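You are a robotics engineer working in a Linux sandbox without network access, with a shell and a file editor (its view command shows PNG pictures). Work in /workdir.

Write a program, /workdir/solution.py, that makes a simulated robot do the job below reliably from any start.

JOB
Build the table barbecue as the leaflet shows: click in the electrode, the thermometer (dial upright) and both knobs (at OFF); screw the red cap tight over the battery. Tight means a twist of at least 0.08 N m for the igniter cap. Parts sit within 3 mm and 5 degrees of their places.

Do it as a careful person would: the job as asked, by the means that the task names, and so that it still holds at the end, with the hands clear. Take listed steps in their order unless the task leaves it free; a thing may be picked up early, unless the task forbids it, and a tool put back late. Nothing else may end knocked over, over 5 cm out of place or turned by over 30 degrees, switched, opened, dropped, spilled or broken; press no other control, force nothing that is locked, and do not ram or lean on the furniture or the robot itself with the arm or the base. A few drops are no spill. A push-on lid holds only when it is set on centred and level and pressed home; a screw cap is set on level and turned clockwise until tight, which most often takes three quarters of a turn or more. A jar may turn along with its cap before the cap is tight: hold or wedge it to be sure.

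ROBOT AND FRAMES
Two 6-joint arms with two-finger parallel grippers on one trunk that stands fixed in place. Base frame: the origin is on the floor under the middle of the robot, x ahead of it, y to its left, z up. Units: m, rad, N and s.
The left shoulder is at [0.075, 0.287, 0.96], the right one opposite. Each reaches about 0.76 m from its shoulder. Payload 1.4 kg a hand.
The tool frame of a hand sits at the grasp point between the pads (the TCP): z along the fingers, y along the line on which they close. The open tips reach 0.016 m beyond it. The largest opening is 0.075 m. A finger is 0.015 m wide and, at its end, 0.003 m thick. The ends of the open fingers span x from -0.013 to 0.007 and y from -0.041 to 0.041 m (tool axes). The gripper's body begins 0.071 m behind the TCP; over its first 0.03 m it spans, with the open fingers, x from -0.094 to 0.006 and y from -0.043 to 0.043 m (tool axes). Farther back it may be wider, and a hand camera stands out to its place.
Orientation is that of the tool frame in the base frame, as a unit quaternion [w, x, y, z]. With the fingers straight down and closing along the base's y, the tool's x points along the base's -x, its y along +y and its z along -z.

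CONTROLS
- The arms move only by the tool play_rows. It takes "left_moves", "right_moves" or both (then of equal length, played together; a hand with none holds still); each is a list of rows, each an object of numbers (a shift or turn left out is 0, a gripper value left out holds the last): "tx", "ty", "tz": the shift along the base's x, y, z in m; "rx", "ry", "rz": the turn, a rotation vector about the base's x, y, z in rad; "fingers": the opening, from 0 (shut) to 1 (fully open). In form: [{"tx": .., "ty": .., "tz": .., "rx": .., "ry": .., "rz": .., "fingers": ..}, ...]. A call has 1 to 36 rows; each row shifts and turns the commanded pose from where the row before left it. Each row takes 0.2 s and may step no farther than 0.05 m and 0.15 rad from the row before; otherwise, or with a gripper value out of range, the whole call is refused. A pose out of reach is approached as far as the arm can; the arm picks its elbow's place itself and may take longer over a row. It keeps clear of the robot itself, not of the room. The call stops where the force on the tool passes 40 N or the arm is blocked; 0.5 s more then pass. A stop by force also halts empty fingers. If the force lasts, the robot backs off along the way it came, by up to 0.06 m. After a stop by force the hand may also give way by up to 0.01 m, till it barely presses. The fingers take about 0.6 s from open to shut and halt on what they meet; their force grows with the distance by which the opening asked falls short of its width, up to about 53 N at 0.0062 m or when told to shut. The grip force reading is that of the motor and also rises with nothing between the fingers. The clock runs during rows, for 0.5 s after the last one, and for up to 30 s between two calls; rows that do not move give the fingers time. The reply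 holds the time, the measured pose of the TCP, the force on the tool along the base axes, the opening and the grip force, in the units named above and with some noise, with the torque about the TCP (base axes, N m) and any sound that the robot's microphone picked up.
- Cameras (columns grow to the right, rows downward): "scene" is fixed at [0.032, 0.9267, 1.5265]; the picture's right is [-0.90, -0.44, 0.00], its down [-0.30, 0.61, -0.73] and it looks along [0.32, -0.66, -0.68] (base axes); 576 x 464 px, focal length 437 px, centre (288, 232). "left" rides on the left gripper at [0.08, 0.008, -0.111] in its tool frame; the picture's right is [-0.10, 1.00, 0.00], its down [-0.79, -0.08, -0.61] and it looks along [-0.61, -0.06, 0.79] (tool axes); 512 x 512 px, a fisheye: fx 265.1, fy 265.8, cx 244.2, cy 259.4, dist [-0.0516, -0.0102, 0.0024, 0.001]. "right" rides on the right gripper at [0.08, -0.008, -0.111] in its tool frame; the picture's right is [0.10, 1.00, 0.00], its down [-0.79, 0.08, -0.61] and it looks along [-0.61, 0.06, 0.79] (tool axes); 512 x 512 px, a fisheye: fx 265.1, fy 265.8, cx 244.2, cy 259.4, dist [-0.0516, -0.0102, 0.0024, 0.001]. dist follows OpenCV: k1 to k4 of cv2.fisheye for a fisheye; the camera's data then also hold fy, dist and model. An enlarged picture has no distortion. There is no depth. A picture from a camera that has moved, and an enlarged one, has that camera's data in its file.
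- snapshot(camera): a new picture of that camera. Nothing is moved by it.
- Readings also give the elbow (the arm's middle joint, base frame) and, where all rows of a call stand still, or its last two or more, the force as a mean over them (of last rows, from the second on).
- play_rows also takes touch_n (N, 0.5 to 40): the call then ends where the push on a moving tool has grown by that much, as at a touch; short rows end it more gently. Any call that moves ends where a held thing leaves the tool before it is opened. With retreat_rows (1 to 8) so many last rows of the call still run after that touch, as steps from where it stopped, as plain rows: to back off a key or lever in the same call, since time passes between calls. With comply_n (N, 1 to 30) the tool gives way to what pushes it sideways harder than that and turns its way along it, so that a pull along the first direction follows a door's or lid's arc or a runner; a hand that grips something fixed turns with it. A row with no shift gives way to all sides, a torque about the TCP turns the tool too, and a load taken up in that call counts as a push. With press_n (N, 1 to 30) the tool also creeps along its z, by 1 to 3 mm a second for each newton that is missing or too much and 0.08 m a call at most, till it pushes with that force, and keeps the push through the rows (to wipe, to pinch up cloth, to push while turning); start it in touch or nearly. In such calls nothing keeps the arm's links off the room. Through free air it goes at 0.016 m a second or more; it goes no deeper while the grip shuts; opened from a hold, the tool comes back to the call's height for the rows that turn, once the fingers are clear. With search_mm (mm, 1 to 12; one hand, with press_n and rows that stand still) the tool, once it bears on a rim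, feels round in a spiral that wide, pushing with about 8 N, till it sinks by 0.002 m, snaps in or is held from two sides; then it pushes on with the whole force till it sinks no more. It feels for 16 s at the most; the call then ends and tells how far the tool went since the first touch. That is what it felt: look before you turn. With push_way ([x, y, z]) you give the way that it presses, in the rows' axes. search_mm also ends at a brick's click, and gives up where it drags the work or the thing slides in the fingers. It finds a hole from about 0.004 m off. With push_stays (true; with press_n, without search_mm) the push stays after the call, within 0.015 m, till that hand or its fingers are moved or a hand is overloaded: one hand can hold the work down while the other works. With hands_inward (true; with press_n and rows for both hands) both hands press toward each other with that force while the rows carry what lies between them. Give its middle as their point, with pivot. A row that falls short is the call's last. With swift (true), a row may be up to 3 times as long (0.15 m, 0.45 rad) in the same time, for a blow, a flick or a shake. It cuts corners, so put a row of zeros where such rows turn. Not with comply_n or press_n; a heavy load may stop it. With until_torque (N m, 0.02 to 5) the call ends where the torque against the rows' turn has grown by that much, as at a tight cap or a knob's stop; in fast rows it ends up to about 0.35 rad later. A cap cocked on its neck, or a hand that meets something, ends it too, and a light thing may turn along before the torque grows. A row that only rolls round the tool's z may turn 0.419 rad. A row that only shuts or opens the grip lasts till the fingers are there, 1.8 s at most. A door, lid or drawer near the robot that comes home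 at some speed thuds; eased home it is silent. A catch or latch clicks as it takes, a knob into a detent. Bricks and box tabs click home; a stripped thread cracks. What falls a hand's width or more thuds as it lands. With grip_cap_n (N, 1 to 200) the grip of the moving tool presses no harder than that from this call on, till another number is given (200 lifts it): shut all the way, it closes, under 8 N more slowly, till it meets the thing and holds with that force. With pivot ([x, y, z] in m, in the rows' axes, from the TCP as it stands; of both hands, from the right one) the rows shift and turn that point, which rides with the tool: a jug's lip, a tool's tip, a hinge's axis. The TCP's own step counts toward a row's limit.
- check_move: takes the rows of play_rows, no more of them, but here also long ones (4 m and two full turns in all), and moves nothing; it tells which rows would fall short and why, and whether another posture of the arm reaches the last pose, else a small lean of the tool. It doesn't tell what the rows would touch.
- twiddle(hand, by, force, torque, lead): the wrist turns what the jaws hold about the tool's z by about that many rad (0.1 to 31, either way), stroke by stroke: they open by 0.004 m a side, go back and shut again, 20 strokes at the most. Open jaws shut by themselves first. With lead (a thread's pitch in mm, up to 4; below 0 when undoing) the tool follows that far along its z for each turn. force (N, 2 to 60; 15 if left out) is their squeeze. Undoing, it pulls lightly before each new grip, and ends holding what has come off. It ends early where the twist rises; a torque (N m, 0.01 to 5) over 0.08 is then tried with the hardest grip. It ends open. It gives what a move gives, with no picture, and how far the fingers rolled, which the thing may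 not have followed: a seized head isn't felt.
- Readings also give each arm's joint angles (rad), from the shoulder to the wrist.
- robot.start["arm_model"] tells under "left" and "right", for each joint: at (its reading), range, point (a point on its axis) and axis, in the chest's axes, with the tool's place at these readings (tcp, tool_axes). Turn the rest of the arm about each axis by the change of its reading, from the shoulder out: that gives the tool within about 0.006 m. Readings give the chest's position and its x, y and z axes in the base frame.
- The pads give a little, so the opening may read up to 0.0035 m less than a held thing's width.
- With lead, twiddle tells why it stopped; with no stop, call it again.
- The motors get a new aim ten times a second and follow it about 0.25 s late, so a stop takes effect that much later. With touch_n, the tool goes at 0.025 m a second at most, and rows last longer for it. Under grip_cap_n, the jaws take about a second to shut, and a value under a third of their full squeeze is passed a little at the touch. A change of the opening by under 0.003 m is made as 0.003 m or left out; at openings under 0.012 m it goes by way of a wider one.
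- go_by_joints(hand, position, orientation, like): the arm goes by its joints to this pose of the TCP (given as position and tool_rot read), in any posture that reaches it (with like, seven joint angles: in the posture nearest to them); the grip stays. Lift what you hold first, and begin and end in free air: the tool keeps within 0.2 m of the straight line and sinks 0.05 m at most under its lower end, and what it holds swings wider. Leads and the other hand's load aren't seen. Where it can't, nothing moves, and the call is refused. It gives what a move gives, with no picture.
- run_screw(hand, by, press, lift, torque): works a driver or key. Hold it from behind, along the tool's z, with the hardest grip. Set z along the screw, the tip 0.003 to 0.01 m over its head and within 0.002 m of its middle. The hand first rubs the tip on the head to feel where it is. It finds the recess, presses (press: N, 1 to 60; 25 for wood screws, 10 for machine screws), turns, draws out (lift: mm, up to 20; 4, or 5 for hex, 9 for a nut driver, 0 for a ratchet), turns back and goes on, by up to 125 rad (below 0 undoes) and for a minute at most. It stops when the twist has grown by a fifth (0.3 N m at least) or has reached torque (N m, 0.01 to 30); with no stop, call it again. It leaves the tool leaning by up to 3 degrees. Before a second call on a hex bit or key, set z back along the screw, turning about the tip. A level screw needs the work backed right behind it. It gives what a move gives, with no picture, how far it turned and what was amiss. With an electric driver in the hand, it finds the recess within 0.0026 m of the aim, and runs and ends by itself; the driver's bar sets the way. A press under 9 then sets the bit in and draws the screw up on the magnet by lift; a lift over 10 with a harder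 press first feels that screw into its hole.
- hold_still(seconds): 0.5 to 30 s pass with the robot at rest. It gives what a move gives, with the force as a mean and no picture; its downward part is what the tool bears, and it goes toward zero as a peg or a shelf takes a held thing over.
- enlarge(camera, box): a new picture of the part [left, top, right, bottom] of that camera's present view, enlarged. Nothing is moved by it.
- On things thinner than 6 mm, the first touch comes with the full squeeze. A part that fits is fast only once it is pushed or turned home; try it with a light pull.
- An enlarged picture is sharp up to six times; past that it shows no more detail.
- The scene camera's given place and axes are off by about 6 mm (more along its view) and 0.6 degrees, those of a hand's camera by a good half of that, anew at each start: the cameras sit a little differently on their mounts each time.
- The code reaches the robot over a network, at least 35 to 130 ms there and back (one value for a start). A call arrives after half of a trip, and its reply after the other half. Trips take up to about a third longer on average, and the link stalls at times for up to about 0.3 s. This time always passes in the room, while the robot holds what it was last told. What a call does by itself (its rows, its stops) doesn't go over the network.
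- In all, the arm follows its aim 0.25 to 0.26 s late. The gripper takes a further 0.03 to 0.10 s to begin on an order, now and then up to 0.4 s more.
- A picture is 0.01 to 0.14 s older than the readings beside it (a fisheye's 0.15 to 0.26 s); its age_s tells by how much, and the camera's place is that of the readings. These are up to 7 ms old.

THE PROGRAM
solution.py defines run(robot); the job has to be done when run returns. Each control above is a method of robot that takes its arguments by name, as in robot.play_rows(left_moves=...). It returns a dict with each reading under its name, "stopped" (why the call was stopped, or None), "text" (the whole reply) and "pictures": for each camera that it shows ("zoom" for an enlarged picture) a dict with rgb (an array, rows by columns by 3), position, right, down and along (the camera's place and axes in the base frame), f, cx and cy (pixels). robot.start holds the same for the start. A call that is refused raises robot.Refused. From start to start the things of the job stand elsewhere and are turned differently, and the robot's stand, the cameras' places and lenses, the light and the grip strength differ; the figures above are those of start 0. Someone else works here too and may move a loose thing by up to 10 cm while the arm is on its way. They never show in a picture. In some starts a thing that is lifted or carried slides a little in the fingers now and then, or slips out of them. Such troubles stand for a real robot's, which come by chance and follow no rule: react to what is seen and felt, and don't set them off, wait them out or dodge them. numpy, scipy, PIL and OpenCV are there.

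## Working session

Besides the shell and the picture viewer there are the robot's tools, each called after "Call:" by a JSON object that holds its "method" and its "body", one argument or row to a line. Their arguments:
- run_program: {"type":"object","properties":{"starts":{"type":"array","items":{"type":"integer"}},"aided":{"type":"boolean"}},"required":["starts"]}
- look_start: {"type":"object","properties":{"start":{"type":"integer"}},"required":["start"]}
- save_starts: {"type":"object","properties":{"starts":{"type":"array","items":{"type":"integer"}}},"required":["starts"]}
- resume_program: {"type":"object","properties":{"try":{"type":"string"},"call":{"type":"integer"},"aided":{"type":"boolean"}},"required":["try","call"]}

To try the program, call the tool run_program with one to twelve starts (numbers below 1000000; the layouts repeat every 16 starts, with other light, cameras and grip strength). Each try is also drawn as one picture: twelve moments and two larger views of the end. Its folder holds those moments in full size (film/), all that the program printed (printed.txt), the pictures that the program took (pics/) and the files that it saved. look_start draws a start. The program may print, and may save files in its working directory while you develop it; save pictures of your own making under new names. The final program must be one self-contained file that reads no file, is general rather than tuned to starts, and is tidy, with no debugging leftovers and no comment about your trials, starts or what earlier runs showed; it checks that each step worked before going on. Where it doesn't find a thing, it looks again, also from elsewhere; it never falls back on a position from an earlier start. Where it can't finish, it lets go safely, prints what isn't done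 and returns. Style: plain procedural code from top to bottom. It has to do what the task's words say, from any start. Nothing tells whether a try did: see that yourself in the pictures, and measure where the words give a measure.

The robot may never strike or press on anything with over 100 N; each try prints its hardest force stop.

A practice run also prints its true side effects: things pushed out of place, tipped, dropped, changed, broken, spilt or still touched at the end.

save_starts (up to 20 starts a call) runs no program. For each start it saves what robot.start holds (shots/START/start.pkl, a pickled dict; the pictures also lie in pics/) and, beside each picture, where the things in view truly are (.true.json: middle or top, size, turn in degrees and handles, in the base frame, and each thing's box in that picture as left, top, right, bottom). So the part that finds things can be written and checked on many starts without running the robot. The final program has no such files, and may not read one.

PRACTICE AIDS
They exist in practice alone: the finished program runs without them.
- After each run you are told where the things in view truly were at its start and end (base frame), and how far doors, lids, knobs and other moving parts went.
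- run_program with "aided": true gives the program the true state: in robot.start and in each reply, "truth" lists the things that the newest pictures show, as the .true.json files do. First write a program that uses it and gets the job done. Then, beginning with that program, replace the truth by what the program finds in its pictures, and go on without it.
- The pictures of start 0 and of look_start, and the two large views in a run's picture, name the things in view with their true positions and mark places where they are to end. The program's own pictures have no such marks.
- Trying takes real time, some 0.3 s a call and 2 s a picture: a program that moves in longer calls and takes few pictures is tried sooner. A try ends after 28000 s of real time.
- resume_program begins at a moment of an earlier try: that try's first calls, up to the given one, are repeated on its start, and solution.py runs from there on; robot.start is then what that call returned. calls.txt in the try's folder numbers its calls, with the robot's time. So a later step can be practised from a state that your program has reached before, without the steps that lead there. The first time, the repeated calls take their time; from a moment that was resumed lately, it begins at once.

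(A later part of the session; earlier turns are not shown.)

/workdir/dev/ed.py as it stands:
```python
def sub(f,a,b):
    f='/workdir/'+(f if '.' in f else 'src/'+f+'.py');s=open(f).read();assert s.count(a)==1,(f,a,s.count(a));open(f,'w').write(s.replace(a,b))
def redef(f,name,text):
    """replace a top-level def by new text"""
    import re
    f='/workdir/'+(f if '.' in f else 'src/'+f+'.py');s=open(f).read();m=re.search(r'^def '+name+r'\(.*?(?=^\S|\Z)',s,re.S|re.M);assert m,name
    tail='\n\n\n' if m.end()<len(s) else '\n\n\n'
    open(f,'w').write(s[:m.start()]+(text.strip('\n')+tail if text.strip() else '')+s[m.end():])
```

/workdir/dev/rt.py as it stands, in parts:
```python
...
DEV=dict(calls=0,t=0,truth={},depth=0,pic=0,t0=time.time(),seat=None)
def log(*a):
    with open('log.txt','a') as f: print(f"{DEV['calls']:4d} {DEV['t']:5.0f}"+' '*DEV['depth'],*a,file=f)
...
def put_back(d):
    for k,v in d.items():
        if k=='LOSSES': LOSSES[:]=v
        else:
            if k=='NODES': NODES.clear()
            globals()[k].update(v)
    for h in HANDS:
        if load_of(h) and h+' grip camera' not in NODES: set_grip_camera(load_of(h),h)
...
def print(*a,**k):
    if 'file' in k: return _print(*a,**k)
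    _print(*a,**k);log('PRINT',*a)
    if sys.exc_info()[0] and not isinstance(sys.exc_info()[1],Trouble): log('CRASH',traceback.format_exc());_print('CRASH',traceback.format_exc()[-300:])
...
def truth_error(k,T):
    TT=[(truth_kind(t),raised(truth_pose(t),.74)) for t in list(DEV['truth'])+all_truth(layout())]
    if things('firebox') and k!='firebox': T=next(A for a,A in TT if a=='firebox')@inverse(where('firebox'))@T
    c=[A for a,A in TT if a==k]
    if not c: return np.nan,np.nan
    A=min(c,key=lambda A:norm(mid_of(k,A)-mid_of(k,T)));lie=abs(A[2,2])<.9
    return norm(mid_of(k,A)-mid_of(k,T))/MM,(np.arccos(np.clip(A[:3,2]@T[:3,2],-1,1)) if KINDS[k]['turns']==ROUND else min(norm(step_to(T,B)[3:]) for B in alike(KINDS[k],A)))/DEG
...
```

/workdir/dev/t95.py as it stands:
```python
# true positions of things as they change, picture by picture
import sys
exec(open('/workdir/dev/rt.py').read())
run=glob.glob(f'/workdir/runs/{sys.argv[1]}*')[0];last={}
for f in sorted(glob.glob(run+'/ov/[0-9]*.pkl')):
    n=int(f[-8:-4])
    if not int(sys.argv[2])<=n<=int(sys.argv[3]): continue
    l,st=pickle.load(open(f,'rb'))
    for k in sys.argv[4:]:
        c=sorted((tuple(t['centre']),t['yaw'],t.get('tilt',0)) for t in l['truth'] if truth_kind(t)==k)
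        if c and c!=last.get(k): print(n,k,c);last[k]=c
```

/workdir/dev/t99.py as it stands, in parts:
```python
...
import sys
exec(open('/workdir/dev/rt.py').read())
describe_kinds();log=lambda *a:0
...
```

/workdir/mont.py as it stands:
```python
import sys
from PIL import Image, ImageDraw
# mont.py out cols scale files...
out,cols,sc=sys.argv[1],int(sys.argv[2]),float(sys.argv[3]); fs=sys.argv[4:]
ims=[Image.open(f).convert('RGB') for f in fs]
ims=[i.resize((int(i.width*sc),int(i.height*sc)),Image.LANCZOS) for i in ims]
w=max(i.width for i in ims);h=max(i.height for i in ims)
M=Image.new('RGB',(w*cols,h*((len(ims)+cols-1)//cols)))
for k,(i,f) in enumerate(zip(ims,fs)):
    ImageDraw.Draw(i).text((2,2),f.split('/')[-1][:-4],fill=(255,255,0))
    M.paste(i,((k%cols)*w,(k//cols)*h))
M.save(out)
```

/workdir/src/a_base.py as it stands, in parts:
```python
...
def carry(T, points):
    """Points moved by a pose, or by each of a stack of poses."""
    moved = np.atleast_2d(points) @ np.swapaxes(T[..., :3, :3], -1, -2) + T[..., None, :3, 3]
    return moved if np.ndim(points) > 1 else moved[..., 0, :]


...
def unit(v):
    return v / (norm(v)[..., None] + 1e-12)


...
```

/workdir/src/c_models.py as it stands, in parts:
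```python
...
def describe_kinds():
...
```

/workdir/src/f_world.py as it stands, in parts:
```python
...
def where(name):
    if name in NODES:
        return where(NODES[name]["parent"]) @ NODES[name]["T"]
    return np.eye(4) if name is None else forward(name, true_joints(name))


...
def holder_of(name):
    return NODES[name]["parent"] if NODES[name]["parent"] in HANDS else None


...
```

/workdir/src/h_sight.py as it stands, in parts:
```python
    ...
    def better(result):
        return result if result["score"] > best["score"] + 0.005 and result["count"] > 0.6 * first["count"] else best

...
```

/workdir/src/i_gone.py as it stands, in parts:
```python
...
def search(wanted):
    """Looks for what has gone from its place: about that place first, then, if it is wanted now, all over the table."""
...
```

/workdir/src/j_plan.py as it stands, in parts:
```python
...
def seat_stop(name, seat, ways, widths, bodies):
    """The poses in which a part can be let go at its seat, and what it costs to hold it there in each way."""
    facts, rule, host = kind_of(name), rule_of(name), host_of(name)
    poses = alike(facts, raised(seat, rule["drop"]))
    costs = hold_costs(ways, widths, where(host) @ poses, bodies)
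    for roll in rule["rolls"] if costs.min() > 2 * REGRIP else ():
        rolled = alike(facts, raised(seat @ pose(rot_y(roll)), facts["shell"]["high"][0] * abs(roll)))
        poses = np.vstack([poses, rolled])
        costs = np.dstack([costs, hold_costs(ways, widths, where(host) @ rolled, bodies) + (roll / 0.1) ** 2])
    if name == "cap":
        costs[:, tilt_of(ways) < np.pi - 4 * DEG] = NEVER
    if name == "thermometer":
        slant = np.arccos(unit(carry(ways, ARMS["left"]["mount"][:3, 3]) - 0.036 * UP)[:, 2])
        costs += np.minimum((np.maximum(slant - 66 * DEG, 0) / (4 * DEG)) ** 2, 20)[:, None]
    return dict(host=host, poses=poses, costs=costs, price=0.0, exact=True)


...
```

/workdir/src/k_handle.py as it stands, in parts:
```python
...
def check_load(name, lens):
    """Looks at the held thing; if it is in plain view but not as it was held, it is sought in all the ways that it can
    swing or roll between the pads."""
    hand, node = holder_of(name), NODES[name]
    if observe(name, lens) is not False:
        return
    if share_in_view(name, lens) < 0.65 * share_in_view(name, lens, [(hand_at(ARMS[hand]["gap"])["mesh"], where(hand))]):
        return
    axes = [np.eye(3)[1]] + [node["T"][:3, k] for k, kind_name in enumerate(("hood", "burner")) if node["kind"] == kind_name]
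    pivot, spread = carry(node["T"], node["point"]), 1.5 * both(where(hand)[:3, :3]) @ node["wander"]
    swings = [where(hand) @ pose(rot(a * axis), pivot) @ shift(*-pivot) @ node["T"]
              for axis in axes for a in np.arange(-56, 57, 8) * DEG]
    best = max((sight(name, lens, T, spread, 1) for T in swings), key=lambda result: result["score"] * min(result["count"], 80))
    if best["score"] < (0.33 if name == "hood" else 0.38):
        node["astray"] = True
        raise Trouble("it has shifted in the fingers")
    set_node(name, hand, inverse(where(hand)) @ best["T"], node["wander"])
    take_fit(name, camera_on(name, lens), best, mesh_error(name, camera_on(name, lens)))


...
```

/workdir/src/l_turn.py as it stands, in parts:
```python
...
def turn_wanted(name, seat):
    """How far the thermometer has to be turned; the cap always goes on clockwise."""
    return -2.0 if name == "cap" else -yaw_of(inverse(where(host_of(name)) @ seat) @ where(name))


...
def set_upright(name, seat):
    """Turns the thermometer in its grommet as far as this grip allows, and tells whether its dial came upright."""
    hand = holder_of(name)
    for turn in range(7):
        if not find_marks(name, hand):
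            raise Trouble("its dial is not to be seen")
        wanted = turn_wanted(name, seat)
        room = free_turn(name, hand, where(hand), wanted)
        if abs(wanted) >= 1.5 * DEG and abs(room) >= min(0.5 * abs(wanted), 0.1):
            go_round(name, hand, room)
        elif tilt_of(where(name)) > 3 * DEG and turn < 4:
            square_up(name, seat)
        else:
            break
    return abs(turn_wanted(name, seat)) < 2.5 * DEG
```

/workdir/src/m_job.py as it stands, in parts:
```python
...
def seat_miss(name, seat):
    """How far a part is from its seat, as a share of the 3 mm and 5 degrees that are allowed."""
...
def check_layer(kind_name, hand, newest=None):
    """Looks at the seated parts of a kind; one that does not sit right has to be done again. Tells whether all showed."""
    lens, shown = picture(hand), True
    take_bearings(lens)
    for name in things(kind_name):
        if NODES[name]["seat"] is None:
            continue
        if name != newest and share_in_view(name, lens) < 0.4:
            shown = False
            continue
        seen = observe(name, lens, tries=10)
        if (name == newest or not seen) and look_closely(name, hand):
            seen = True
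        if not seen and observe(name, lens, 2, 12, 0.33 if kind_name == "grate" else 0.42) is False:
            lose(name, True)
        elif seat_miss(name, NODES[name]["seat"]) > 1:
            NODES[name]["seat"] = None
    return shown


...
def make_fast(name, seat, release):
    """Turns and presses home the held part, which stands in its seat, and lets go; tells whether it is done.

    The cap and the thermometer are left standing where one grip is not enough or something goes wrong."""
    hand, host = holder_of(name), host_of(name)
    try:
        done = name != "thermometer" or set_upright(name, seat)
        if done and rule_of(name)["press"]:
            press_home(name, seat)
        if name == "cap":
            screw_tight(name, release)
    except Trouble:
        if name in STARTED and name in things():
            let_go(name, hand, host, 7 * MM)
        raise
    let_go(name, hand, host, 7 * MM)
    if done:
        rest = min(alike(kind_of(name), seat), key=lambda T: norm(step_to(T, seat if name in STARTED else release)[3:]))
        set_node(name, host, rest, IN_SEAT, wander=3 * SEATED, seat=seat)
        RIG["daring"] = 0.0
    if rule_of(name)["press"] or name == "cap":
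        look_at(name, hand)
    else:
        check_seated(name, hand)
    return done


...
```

View /workdir/v/a.png

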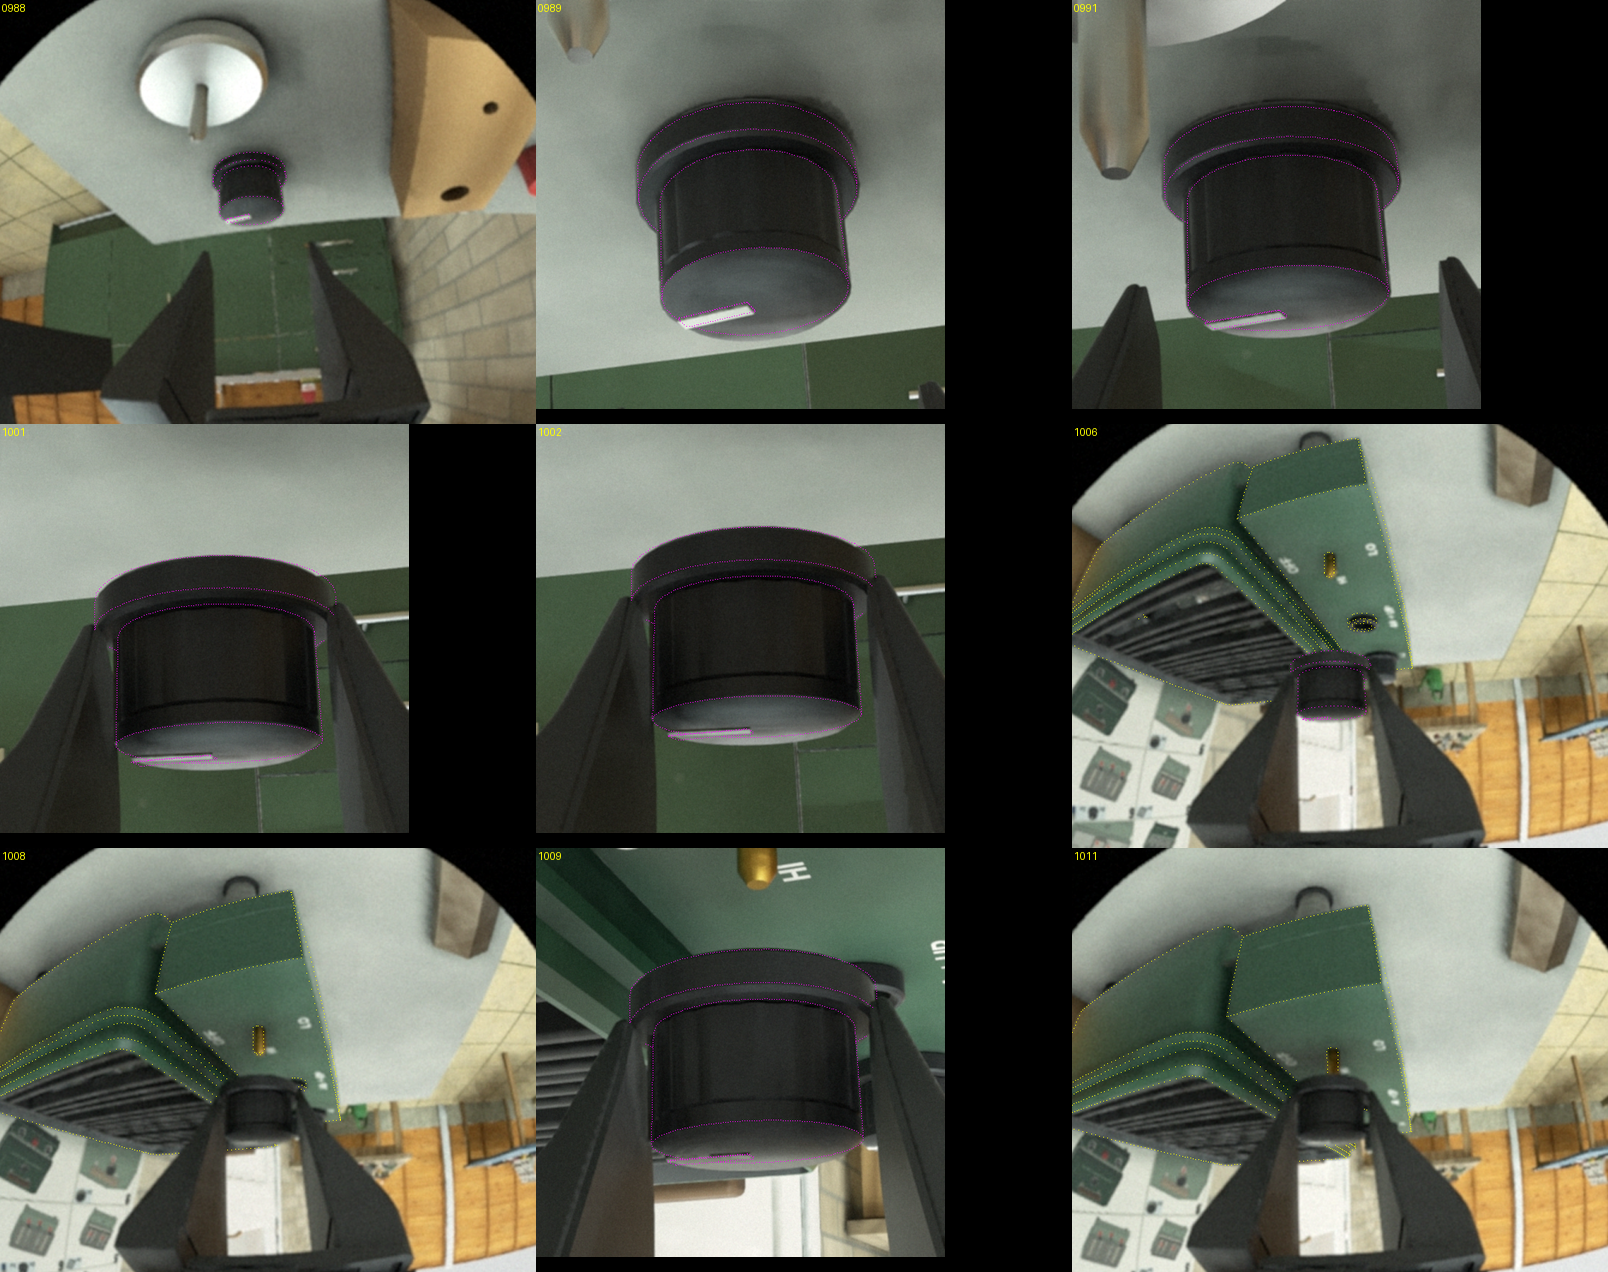

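```bash
cd /workdir && sed -n '/^def turn_to_marks/,/^def /p' src/*.py | head -40; grep -n "^MARKS" -A6 src/*.py | cut -c1-200; sed -n '/^def grips/,/^def /p' src/c_models.py | head -24; grep -n '"knob"' src/c_models.py | cut -c1-260; for r in runs/04[6-9]_* runs/05[0-3]_*; do [ -f $r/log.txt ] && awk -v r=${r:5} '/marks knob/{f=$8" pk "$10" at "$12} /TRAVEL/{t=$NF} /SEAT knob/{y=$NF} /SAVE put knob/{printf "%s tilt %s f %s yaw %s; ", r, t, f, y} END{print ""}' $r/log.txt; done | grep .
```

```text
def turn_to_marks(name, lens, T):
    """The turn about its axis that brings a round thing to where its marks are seen; None if they do not show."""
    tone, dots = MARKS[NODES[name]["kind"]]
    dots, signs = np.array(dots)[:, :3] * MM, np.array(dots)[:, 3]
    T = inverse(where(lens["hand"] + " camera")) @ T
    eye = carry(inverse(T), np.zeros(3)) - dots.mean(0)
    turns = np.array([spin(a) for a in np.arange(360) * DEG])
    blurred = cv2.GaussianBlur(picture_tones(lens)[..., tone], (0, 0), 0.4 * MM * lens["f"] / norm(eye))
    match = sample(blurred, project(lens, carry(T @ turns, dots))) @ signs / len(signs)
    REPORT_MARKS(name, lens, unit(eye)[2], match)
    return turns[match.argmax()] if unit(eye)[2] > 0.2 and match.max() - np.median(match) > 0.08 else None


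def weigh_pose(name, kind_name, lens, guess, T):
src/i_find.py:21:MARKS = {"knob": (0, [(x, y, 23.7, 1 if abs(x) < 2 else -1) for x in (-3, -1, 1, 3) for y in range(4, 13)]),
src/i_find.py-22-         "thermometer": (1, [(*rot_z(-2.4) @ (r, 0, 36), 1) for r in range(4, 14)]
src/i_find.py-23-                         + [(*rot_z(a) @ (15, 0, 36), -1) for a in np.linspace(0.82, 1.46, 10)])}
src/i_find.py-24-LOST = {}
src/i_find.py-25-LOSSES = []
src/i_find.py-26-FALLEN = set()
src/i_find.py-27-CELL = 0.003
def grips(points, yaws, pitches, overlap, width, tilt=0, roll=0, price=0):
    """Ways to hold a thing by these points as it lies tilted by tilt; the fingertips pass the point by overlap."""
    ways = []
    for pitch in pitches:
        pad = pad_middle(pitch * DEG, overlap)
        for (point, extra), yaw in itertools.product(points, yaws):
            R = rot_y(-tilt * DEG) @ rot_x(roll * DEG) @ pointing(yaw * DEG, pitch * DEG)
            point = np.array(point) * MM
            ways.append((pose(R, point - R @ pad), point, width * MM, price + extra + (pitch / 50) ** 2))
    return ways


def kind(pieces, turns=1, rests=(np.eye(4),)):
209:           "knob": [([((0, 0, 15), 0)], None, 31, 7), ([((0, 0, 12), 1)], 2, 24, 7)],
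046_start52 tilt 40 f 0.21 pk 0.07 at -8 yaw 2; 046_start52 tilt 1 f 0.80 pk 0.45 at 0 yaw 0; 
046_start53 tilt 1 f 0.78 pk 0.58 at -1 yaw 0; 046_start53 tilt 1 f 0.79 pk 0.59 at 0 yaw 0; 
048_start58 tilt 1 f 0.79 pk 0.55 at 0 yaw -1; 048_start58 tilt 20 f 0.51 pk 0.14 at -1 yaw -2; 
048_start59 tilt 1 f 0.76 pk 0.36 at 0 yaw -1; 048_start59 tilt 20 f 0.55 pk 0.33 at 0 yaw 1; 
049_start57 tilt 10 f 0.88 pk 0.56 at 0 yaw 0; 049_start57 tilt 31 f 1.00 pk 0.53 at 1 yaw 0; 
049_start61 tilt 1 f 0.79 pk 0.15 at 1 yaw 0; 049_start61 tilt 30 f 0.40 pk 0.15 at 3 yaw -1; 
049_start62 tilt 20 f 0.56 pk 0.32 at 0 yaw 0; 049_start62 tilt 1 f 0.80 pk 0.55 at 1 yaw 1; 
049_start63 tilt 1 f 0.80 pk 0.57 at 0 yaw 0; 049_start63 tilt 1 f 0.78 pk 0.59 at -1 yaw 0; 
050_start64 tilt 1 f 0.78 pk 0.36 at 1 yaw 1; 050_start64 tilt 40 f 0.23 pk 0.05 at 0 yaw -1; 
050_start65 tilt 1 f 0.79 pk 0.18 at 0 yaw 0; 050_start65 tilt 1 f 0.82 pk 0.63 at 0 yaw 0; 
050_start66 tilt 0 f 0.79 pk 0.29 at 0 yaw 0; 050_start66 tilt 40 f 0.23 pk 0.08 at 5 yaw 3; 
050_start67 tilt 18 f 0.55 pk 0.40 at -2 yaw 0; 050_start67 tilt 41 f 0.24 pk 0.06 at 8 yaw -2; 
051_start60 tilt 1 f 0.82 pk 0.56 at 0 yaw 1; 051_start60 tilt 1 f 0.81 pk 0.60 at 1 yaw 1; 
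051_start70 tilt 1 f 0.80 pk 0.46 at 0 yaw 0; 051_start70 tilt 20 f 0.95 pk 0.57 at 0 yaw 1; 
051_start71 tilt 1 f 0.80 pk 0.58 at 0 yaw 1; 051_start71 tilt 1 f 0.79 pk 0.60 at -1 yaw 0; 
051_start72 tilt 1 f 0.77 pk 0.33 at -1 yaw 0; 051_start72 tilt 29 f 0.38 pk 0.09 at -5 yaw 2; 
052_start73 tilt 10 f 0.88 pk 0.57 at 0 yaw 0; 052_start73 tilt 31 f 0.99 pk 0.56 at 1 yaw -1; 
052_start79 tilt 1 f 0.83 pk 0.56 at 0 yaw 1; 052_start79 tilt 1 f 0.80 pk 0.60 at -1 yaw 1; 
052_start80 tilt 10 f 0.88 pk 0.64 at 0 yaw 0; 
052_start81 tilt 1 f 0.78 pk 0.24 at -1 yaw -1; 052_start81 tilt 0 f 0.81 pk 0.62 at 0 yaw 0; 
053_start82 tilt 0 f 0.78 pk 0.33 at -11 yaw 0; 053_start82 tilt 40 f 0.21 pk 0.03 at -5 yaw 1; 
053_start83 tilt 19 f 0.56 pk 0.33 at 0 yaw 0; 053_start83 tilt 41 f 0.18 pk 0.05 at -7 yaw -15; 
053_start84 tilt 39 f 0.24 pk 0.08 at -6 yaw 1; 053_start84 tilt 0 f 0.81 pk 0.40 at 0 yaw 0; 
053_start96 tilt 4 f 0.78 pk 0.37 at 0 yaw 1; 053_start96 tilt 40 f 0.21 pk 0.07 at 0 yaw 0; 
```

```bash
cd /workdir && cat > /tmp/e3.py <<'E'
exec(open('dev/ed.py').read())
sub('j_plan','''    if name == "thermometer":
        slant = np.arccos(unit(carry(ways, ARMS["left"]["mount"][:3, 3]) - 0.036 * UP)[:, 2])
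        costs += np.minimum((np.maximum(slant - 66 * DEG, 0) / (4 * DEG)) ** 2, 20)[:, None]
''','''    if NODES[name]["kind"] in MARKS:
        slant = np.arccos(unit(carry(ways, ARMS["left"]["mount"][:3, 3]) - facts["shell"]["high"] * UP)[:, 2]) / DEG
        costs += np.minimum((np.maximum(slant - (66 if name == "thermometer" else 60), 0) / 4) ** 2, 20)[:, None]
''')
sub('j_plan','''    """The poses in which a part can be let go at its seat, and what it costs to hold it there in each way."""''','''    """The poses in which a part can be let go at its seat, and what it costs to hold it there in each way; marks on
    its top have to face the hand's camera."""''')
sub('l_turn','''"""Turns the thermometer in its grommet as far as this grip allows, and tells whether its dial came upright."""''','''"""Turns a knob or the thermometer in its seat as far as this grip allows, and tells whether its marks came right."""''')
sub('l_turn','"its dial is not to be seen"','"its marks are not to be seen"')
sub('l_turn','"""How far the thermometer has to be turned; the cap always goes on clockwise."""','"""How far a round part has to be turned; the cap always goes on clockwise."""')
sub('m_job','''done = name != "thermometer" or set_upright(name, seat)''','''done = NODES[name]["kind"] not in MARKS or "snap" in RIG["heard"] or set_upright(name, seat)''')
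E
python /tmp/e3.py; for r in 053_start82 053_start84; do grep -n "TAKE battery" runs/$r/log.txt | head -3; n=$(grep "LET_GO battery" runs/$r/log.txt | head -1 | awk '{print $1}'); W=140 ./lg $r $((n-2)) $((n+70)) | grep -v " > \|home_in\|friction\|see firebox" | grep -i "battery" | head -28; done
```

```text
1425: 903  1389 TAKE battery left cost 0.4
1514: 966  1464 TAKE battery left cost 0.5
1597:1023  1534 TAKE battery left cost 0.8
 956 1453 see battery 956 Z True 0.61 86 0.1 0.0 0.0 |0.0 -0.1 -0.0
 956 1453 SEAT battery believed 0.0 -0.2 7.7 |-0.9 0.6 -0.4 true [-0.3 0.2 7.] tilt 1 yaw -56
 956 1453 MAKE_FAST battery
 956 1453 LET_GO battery
 959 1458 CHECK_SEATED battery
 959 1458 CHECK_LAYER battery
 960 1458 see battery 960 W True 0.69 64 -3.3 0.4 5.2 |1.7 -3.2 -0.0
 961 1458 see battery 961 Z True 0.70 84 -0.2 -0.7 -1.6 |-1.5 2.5 1.0
 961 1458 PRINT battery: it does not sit right
 961 1458 RECOVER battery
 966 1464 TAKE battery left cost 0.5
 969 1472 see battery 969 W True 0.83 57 3.2 -3.4 4.2 |-9.1 -0.7 -0.6
 970 1472 see battery 970 Z True 0.76 79 -0.8 5.0 -4.0 |8.0 1.7 0.2
 973 1476 see battery 973 Z True 0.72 81 0.0 0.7 -0.6 |0.6 0.0 0.2
 981 1486 see battery 981 Z True 0.68 111 0.3 -0.1 -0.3 |0.5 0.0 0.3
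 981 1486 SAVE took battery real 1156
 981 1486 FEED_IN battery roll 0
 984 1490 see battery 984 W True 0.61 86 -0.1 -0.5 -0.6 |-0.2 0.1 -0.1
 984 1490 SEAT battery believed 0.6 -0.9 74.5 |-0.5 -0.2 -0.2 true [1.4 -0.5 72.] tilt 0 yaw -57
 987 1494 see battery 987 Z True 0.74 135 0.0 -0.2 -0.2 |-0.1 -0.0 -0.1
 987 1494 SEAT battery believed 0.6 0.8 45.3 |-0.1 -0.2 -0.2 true [1.6 0.1 43.] tilt 1 yaw -57
 990 1496 see battery 990 Z True 0.71 135 0.0 -0.1 -0.1 |-0.0 -0.0 0.0
 990 1496 SEAT battery believed -0.3 -0.9 39.4 |-0.1 -0.1 -0.1 true [0.6 -0.9 38.] tilt 1 yaw -57
 992 1498 see battery 992 W True 0.63 93 -0.0 0.3 0.3 |0.0 0.0 0.0
 992 1498 SEAT battery believed -0.8 0.0 39.0 |0.0 0.3 -0.0 true [0.7 0.1 37.] tilt 1 yaw -56
 995 1502 see battery 995 W True 0.62 92 -0.0 0.1 0.1 |0.0 0.0 0.0
 995 1502 SEAT battery believed -0.8 -0.2 38.3 |0.1 0.3 -0.1 true [0.6 -0.9 36.] tilt 1 yaw -56
1013 1522 see battery 1013 Z True 0.59 66 -0.0 -0.1 -0.1 |0.0 0.0 -0.2
1458: 971  1491 TAKE battery left cost 0.1
1552:1037  1568 TAKE battery left cost 0.6
1635:1098  1647 TAKE battery left cost 0.6
1027 1555 see battery 1027 Z True 0.64 92 0.0 0.0 0.0 |0.0 -0.0 -0.2
1027 1555 SEAT battery believed -0.4 -0.5 7.7 |-0.5 0.1 0.3 true [0.1 0.8 6.] tilt 1 yaw -97
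1027 1555 MAKE_FAST battery
1027 1555 LET_GO battery
1030 1560 CHECK_SEATED battery
1030 1560 CHECK_LAYER battery
1031 1560 see battery 1031 W True 0.85 57 -1.0 3.1 6.9 |6.0 0.3 -0.8
1032 1560 see battery 1032 Z True 0.72 79 -0.1 -0.6 -2.7 |-1.8 0.1 0.7
1032 1560 PRINT battery: it does not sit right
1032 1560 RECOVER battery
1037 1568 TAKE battery left cost 0.6
1040 1579 see battery 1040 W True 0.70 61 0.5 1.8 1.0 |-4.0 -0.6 -0.2
1041 1579 see battery 1041 Z True 0.71 81 -0.2 -2.4 -1.6 |-0.9 0.3 1.1
1045 1584 see battery 1045 Z True 0.64 79 2.2 0.2 -0.7 |0.0 -0.4 0.3
1057 1598 see battery 1057 Z True 0.77 120 -1.1 -0.8 -0.0 |0.7 1.6 0.9
1057 1598 SAVE took battery real 1198
1057 1598 FEED_IN battery roll 0
1061 1609 see battery 1061 W True 0.70 115 0.3 0.1 -0.4 |0.2 -0.1 -0.2
1061 1609 SEAT battery believed 2.3 -2.1 78.3 |-0.4 -1.6 -0.2 true [3.8 -2.1 76.] tilt 1 yaw -98
1064 1612 see battery 1064 Z True 0.77 148 0.1 0.1 -0.2 |0.0 0.2 1.1
1064 1612 SEAT battery believed -1.0 0.6 42.5 |0.3 0.8 1.0 true [0.5 -0.2 40.] tilt 2 yaw -98
1067 1613 see battery 1067 Z True 0.74 148 0.1 0.1 -0.1 |0.0 0.0 0.7
1067 1613 SEAT battery believed 0.9 -1.0 43.1 |-0.4 -0.6 0.9 true [2.2 -0.7 41.] tilt 0 yaw -98
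1071 1617 see battery 1071 W True 0.72 122 -0.4 -0.1 0.2 |0.0 0.0 -0.0
1071 1617 SEAT battery believed 0.3 -0.1 37.9 |-0.2 -0.2 0.8 true [1.8 -1. 36.] tilt 1 yaw -98
1088 1636 see battery 1088 Z True 0.74 62 0.2 0.1 -0.2 |0.0 0.0 -0.0
1088 1636 SEAT battery believed -1.6 -0.5 0.3 |-0.5 0.8 0.8 true [-0.5 -0.2 -2.] tilt 2 yaw -98
1088 1636 MAKE_FAST battery
```

```bash
cd /workdir && python dev/t95.py 053_start82 940 1110 battery | tail -22 | cut -c1-80 | awk 'NR<4||/0\.82[0-9]\)/'; python dev/t95.py 053_start84 1020 1200 battery | cut -c1-80| awk '/0\.8[23][0-9]\)/'; python mont.py v/a.png 2 0.9 runs/053_start82/ov/0960.png runs/053_start82/ov/0961.png runs/053_start84/ov/1031.png runs/053_start84/ov/1032.png; grep -n '"battery"' src/c_models.py | cut -c1-250; python dev/audit.py 05 | cut -c1-330 | grep -o "batt[^;]*" | tr '\n' ';'
```

```text
955 battery [((0.415, 0.249, 0.837), 50.0, 1)]
960 battery [((0.415, 0.249, 0.825), 50.0, 0)]
981 battery [((0.415, 0.249, 0.855), 50.0, 1)]
1012 battery [((0.415, 0.248, 0.828), 34.0, 2)]
1017 battery [((0.415, 0.249, 0.825), 34.0, 0)]
1069 battery [((0.415, 0.248, 0.827), -126.0, 2)]
1074 battery [((0.415, 0.249, 0.825), -126.0, 0)]
1026 battery [((0.515, 0.13, 0.836), -64.0, 1)]
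1031 battery [((0.515, 0.13, 0.825), -64.0, 0)]
1087 battery [((0.515, 0.13, 0.828), 40.0, 2)]
1092 battery [((0.515, 0.13, 0.825), 39.0, 0)]
1140 battery [((0.515, 0.13, 0.827), 40.0, 1)]
1145 battery [((0.515, 0.13, 0.825), 40.0, 0)]
207:           "battery": [([((0, 0, 25), 0)], None, 14, 5.5), ([((0, 0, 25), 2)], 2, 50, 5)],Traceback (most recent call last):
  File "/workdir/dev/audit.py", line 24, in <module>
    print(d[-11:],'box moved %.0f;'%(norm(H['firebox'][:3,3]-box0[:3,3])/MM),' '.join(o))
                                          ~^^^^^^^^^^^
KeyError: 'firebox'
```

View /workdir/v/a.png

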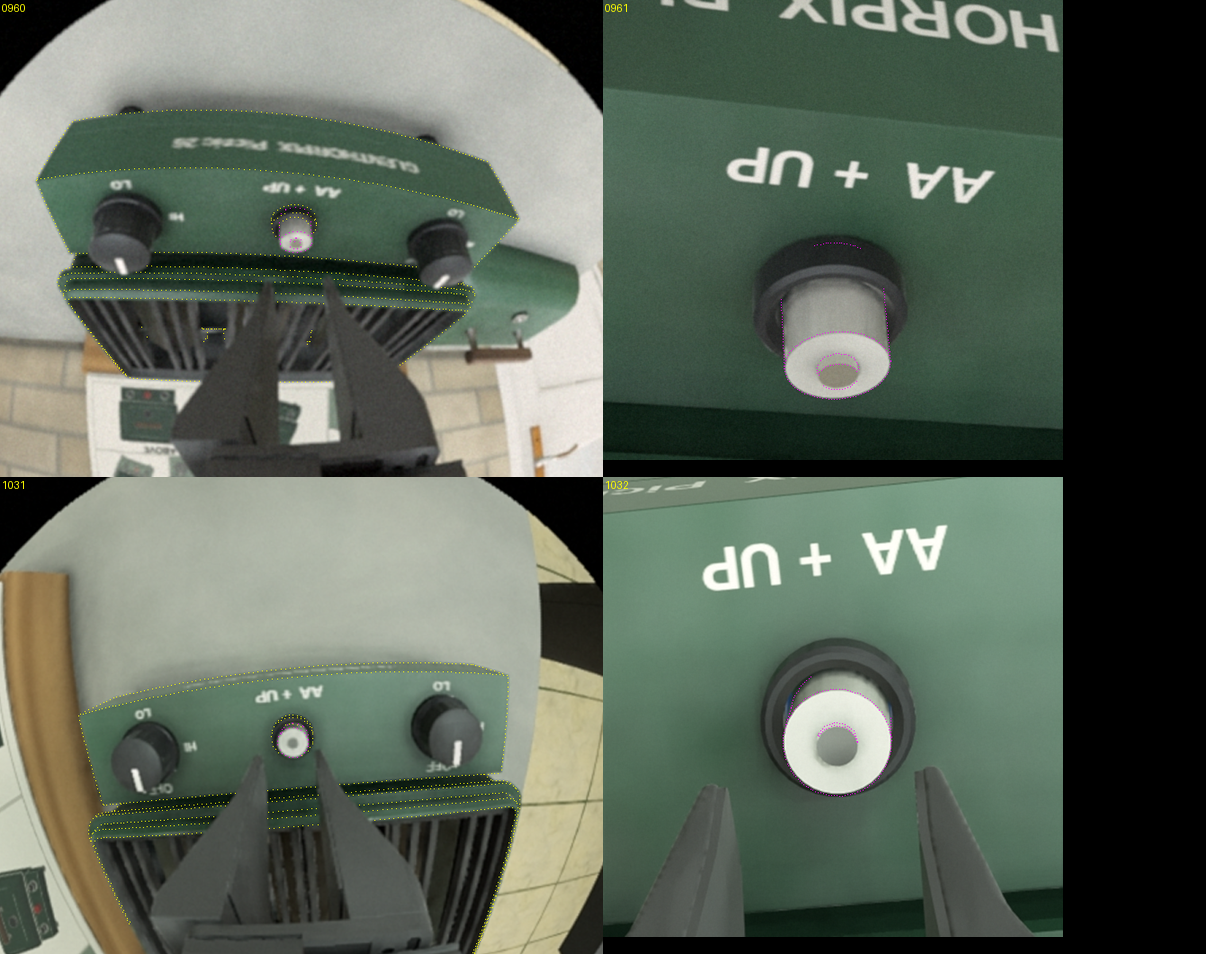

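```bash
cd /workdir && cat > /tmp/e4.py <<'E'
exec(open('dev/ed.py').read())
sub('m_job','''        elif seat_miss(name, NODES[name]["seat"]) > 1:''','''        elif seat_miss(name, NODES[name]["seat"]) > (3 if name == "battery" else 1):''')
sub('m_job','''    """Looks at the seated parts of a kind; one that does not sit right has to be done again. Tells whether all showed."""''','''    """Looks at the seated parts of a kind; one that does not sit right has to be done again. Tells whether all showed.

    Too little of the battery stands out of its well to measure it finely."""''')
E
python /tmp/e4.py; for r in 053_start82 053_start84 053_start96; do n=$(grep "PRINT tent" runs/$r/log.txt | head -1 | awk '{print $1}'); echo $r; W=140 ./lg $r $((n-28)) $((n+1)) | grep -v " > \|home_in\|friction\|see firebox" | tail -12; done
```

```text
053_start82
 582 889 stand now [-0.1 -13.4] missing 0
 582 889 TAKE tent 2 right cost 16.8
 582 889 TRAVEL right [666. -57. 785.] tilt 50
 585 894 see tent 2 585 W True 0.53 122 0.1 2.5 0.8 |0.2 -0.1 0.1
 586 894 see tent 2 586 Z True 0.57 206 0.1 0.1 0.4 |0.1 0.0 -0.0
 590 899 see tent 2 590 Z True 0.47 201 0.4 -1.4 0.2 |0.1 0.0 -0.1
 594 904 lower 3 calls [0.2 -0.5 13.3] -> [0.5 -0.4 -0.2] rot [-0.1 0.7 -0.]
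 598 909 see tent 2 598 Z False 0.37 150 -0.0 -0.0 0.0 |0.0 -0.0 0.0
 598 909 TROUBLE take it has shifted in the fingers
 598 909 PRINT tent: it has shifted in the fingers
 598 909 RECOVER tent
 598 909 BACK_OFF right
053_start84
 576 881 see tent 1 576 W True 0.46 133 0.1 0.0 -0.1 |-0.1 -0.0 0.1
 576 881 SEAT tent 1 believed 3.0 -1.0 89.2 |-0.6 -0.8 0.1 true [3.6 0.4 89.] tilt 0 yaw -180
 578 884 see tent 1 578 W True 0.49 134 0.1 0.0 0.2 |-0.2 0.0 0.1
 578 884 SEAT tent 1 believed -1.0 -0.5 58.8 |-0.4 0.1 0.2 true [-0.4 0.6 58.] tilt 0 yaw -180
 580 887 see tent 1 580 W True 0.45 76 0.0 0.0 0.2 |-0.2 0.0 0.0
 580 887 SEAT tent 1 believed 1.4 0.3 30.5 |-0.3 0.4 0.1 true [1.6 0.5 30.] tilt 0 yaw -180
 583 890 see tent 1 583 W False 0.39 64 0.0 0.0 0.0 |0.0 0.0 0.0
 583 890 SEAT tent 1 believed -0.3 20.3 20.9 |76.4 3.5 1.5 true [0.6 0.5 27.] tilt 0 yaw -180
 583 890 TROUBLE feed_in it has swung too far in the fingers
 583 890 PRINT tent: it has swung too far in the fingers
 583 890 RECOVER tent
 583 890 BACK_OFF left
053_start96
 479 738 see tent 2 479 W True 0.68 174 2.0 -0.7 0.8 |-0.2 -0.1 -0.5
 480 738 see tent 2 480 Z True 0.71 174 0.1 -0.3 0.2 |-0.2 0.1 -0.1
 480 738 see thermometer 479 W True 0.56 172 -1.1 1.6 -2.5 |2.2 1.9 -1.8
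 480 738 see tent 3 479 W True 0.66 198 -0.3 1.3 -0.1 |0.0 0.1 0.3
 480 738 see rack 479 W True 0.69 147 0.9 -0.4 1.9 |-0.2 0.0 0.4
 482 740 see tent 2 482 Z True 0.72 173 -0.4 -0.4 0.0 |-0.1 0.1 -0.2
 489 749 lower 4 calls [-0.3 -0.9 13.8] -> [-0.6 -0. 0.2] rot [0.5 0.3 -0.3]
 491 752 LOSE tent 2
 491 752 TROUBLE take it slipped out
 491 752 PRINT tent: it slipped out
 491 752 RECOVER tent
 491 752 BACK_OFF left
```

```bash
cd /workdir && n=$(grep "PRINT tent: it has sw" runs/053_start96/log.txt | head -1 | awk '{print $1}'); W=140 ./lg 053_start96 $((n-14)) $((n+1)) | grep -v " > \|home_in\|friction\|see firebox" | tail -12; python mont.py v/a.png 3 0.8 runs/053_start82/ov/0590.png runs/053_start82/ov/0598.png runs/053_start84/ov/0578.png runs/053_start84/ov/0580.png runs/053_start84/ov/0583.png $(ls runs/053_start96/ov/*.png | awk -F'[/.]' -v n=$n '$4<=n' | tail -1); python dev/t95.py 053_start82 585 610 tent | cut -c1-200
```

```text
 546 860 lower 15 calls [-0.1 -0.1 33.2] -> [4.2 -0.2 0.2] rot [0.1 -0.5 0.3]
 547 860 see tent 2 547 W True 0.68 92 2.0 -0.1 4.8 |-0.9 -19.9 -0.1
 547 860 SEAT tent 2 believed 0.2 6.5 1.2 |20.5 0.3 0.2 true [-1.2 3.1 -26.] tilt 21 yaw 1
 549 864 see tent 2 549 W True 0.73 130 1.1 -0.1 2.5 |-0.5 -10.9 -0.3
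 549 864 SEAT tent 2 believed -3.3 0.7 55.1 |29.2 1.3 0.1 true [-4.5 -5. 13.] tilt 33 yaw 1
 549 864 TROUBLE feed_in it has swung too far in the fingers
 549 864 PRINT tent: it has swung too far in the fingers
 549 864 RECOVER tent
 549 864 BACK_OFF left
585 tent [((0.537, 0.251, 0.823), -89.0, 0), ((0.538, 0.171, 0.823), -88.0, 0), ((0.749, -0.048, 0.751), -86.0, 0)]
598 tent [((0.537, 0.251, 0.823), -89.0, 0), ((0.538, 0.171, 0.823), -88.0, 0), ((0.746, -0.048, 0.781), -85.0, 0)]
607 tent [((0.47, 0.228, 0.928), -39.0, 5), ((0.537, 0.251, 0.823), -89.0, 0), ((0.538, 0.171, 0.823), -88.0, 0)]
```

View /workdir/v/a.png

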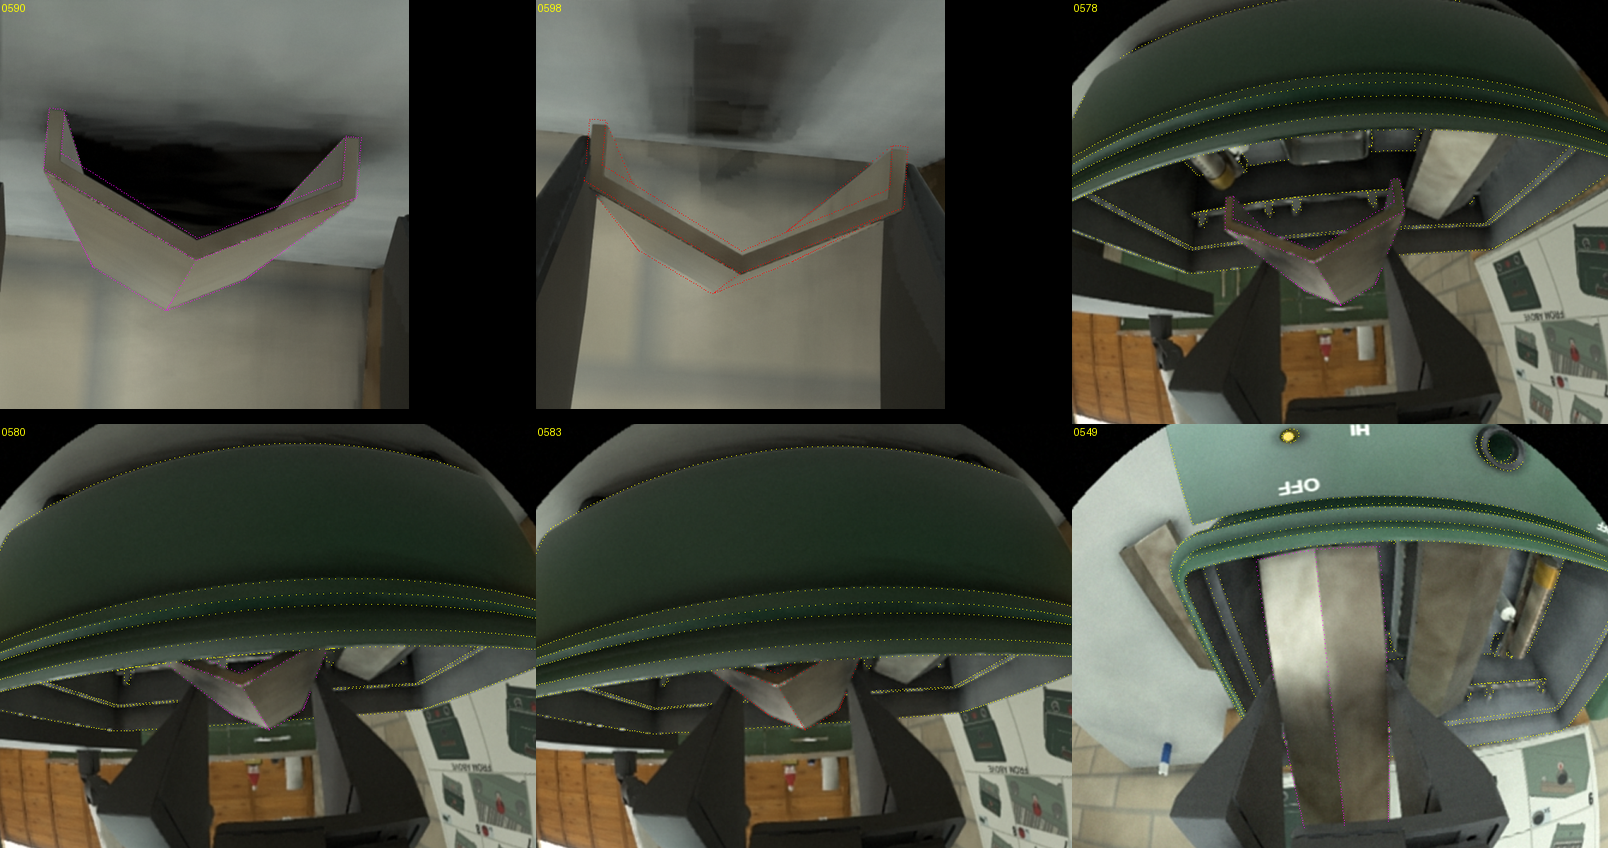

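```bash
cd /workdir && cat > /tmp/e5.py <<'E'
exec(open('dev/ed.py').read())
sub('k_handle','''    if best["score"] < (0.33 if name == "hood" else 0.38):
''','''    if max(best["score"] - 0.15, 0.33) < sight(name, lens, where(name), 0.2 * spread, 1)["score"]:
        return
    if best["score"] < (0.33 if name == "hood" else 0.38):
''')
sub('k_handle','''    swing or roll between the pads."""''','''    swing or roll between the pads. A faint fit as it was held stands unless another is clearly better."""''')
E
python /tmp/e5.py; cat > dev/t100.py <<'E'
# replay check_load where the held thing was not seen
import sys,re
exec(open('/workdir/dev/rt.py').read())
describe_kinds();log=lambda *a:0;S=[]
_s2=sight
def sight(*a,**k): r=_s2(*a,**k);S.append(r);return r
for run in sorted(glob.glob('/workdir/runs/049*')+glob.glob('/workdir/runs/05[0-3]*')):
    for line in open(run+'/log.txt'):
        m=re.search(r'see (.*) (\d+) [WZ] False (\S+) (\d+)',line)
        if not m or m[1] in('firebox','stand','rack') or not os.path.exists(f'{run}/ov/{int(m[2]):04d}.pkl'): continue
        l,st=pickle.load(open(f'{run}/ov/{int(m[2]):04d}.pkl','rb'));put_back(pickle.loads(st));n=m[1]
        if n not in NODES or holder_of(n)!=l['hand']: continue
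        DEV['truth']=l['truth'];T0=where(n);e0=truth_error(NODES[n]['kind'],T0);S.clear()
        try: check_load(n,l);o='ok'
        except Trouble: o='astray'
        print(run[-11:],m[2],n,m[3],m[4],'before %.0f/%.0f'%e0,o,'after %.0f/%.0f'%truth_error(NODES[n]['kind'],where(n)),'kept %.2f best %.2f'%(S[-1]['score'],max(r['score'] for r in S)),len(S))
E
OMP_NUM_THREADS=1 python dev/t100.py 2>&1 | tail -40
```

```text
Traceback (most recent call last):
  File "/workdir/dev/t100.py", line 13, in <module>
    DEV['truth']=l['truth'];T0=where(n);e0=truth_error(NODES[n]['kind'],T0);S.clear()
                                           ~~~~~~~~~~~^^^^^^^^^^^^^^^^^^^^^
  File "<string>", line 160, in truth_error
  File "<string>", line 145, in layout
ValueError: invalid literal for int() with base 10: '/workdir'
```

```bash
cd /workdir && sed -i "s/^    for line in open(run+'\/log.txt'):/    os.chdir(run)\n    for line in open(run+'\/log.txt'):/" dev/t100.py && OMP_NUM_THREADS=1 python dev/t100.py 2>&1 | tail -40
```

```text
049_start57 718 grate 2 0.53 751 before 6/0 ok after 2/1 kept 0.58 best 0.58 4
049_start57 734 grate 2 0.51 764 before 2/1 ok after 2/1 kept 0.53 best 0.53 4
049_start61 1463 thermometer 0.09 398 before 13/3 astray after 13/3 kept 0.08 best 0.25 20
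049_start62 644 grate 2 0.49 695 before 1/0 ok after 1/0 kept 0.51 best 0.51 4
049_start62 657 grate 2 0.45 777 before 13/8 ok after 13/11 kept 0.45 best 0.45 4
049_start62 662 grate 2 0.50 780 before 4/0 ok after 4/0 kept 0.50 best 0.50 4
050_start66 690 tent 2 0.44 171 before 4/18 ok after 8/20 kept 0.27 best 0.44 20
050_start66 697 tent 2 0.47 169 before 6/15 ok after 6/15 kept 0.44 best 0.47 4
050_start66 743 tent 2 0.46 170 before 6/13 ok after 6/13 kept 0.46 best 0.46 4
050_start66 786 tent 2 0.50 115 before 6/11 ok after 6/11 kept 0.46 best 0.46 4
050_start66 812 tent 2 0.45 113 before 7/14 ok after 7/13 kept 0.49 best 0.49 4
050_start66 819 tent 2 0.47 170 before 9/10 ok after 9/10 kept 0.45 best 0.49 20
050_start66 858 tent 2 0.45 151 before 29/30 ok after 29/30 kept 0.42 best 0.46 20
050_start66 947 tent 3 0.44 181 before 3/0 ok after 3/0 kept 0.43 best 0.44 20
051_start60 669 grate 1 0.52 768 before 6/1 ok after 6/1 kept 0.50 best 0.50 4
051_start60 712 grate 1 0.53 797 before 8/1 ok after 7/1 kept 0.52 best 0.52 4
051_start60 753 grate 1 0.52 787 before 9/3 ok after 9/3 kept 0.50 best 0.50 4
052_start80 826 grate 2 0.03 574 before 230/7 astray after 230/7 kept 0.01 best 0.03 20
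053_start82 598 tent 2 0.37 150 before 3/1 ok after 3/1 kept 0.34 best 0.38 20
053_start83 1571 thermometer 0.40 276 before 1/8 ok after 1/9 kept 0.47 best 0.47 4
053_start83 1573 thermometer 0.44 277 before 1/8 ok after 1/8 kept 0.42 best 0.45 20
053_start83 1578 thermometer 0.45 270 before 1/1 ok after 1/1 kept 0.45 best 0.45 20
053_start83 1578 thermometer 0.45 269 before 1/1 ok after 1/1 kept 0.45 best 0.45 20
053_start84 583 tent 1 0.39 64 before 1/1 ok after 1/1 kept 0.36 best 0.45 20
```

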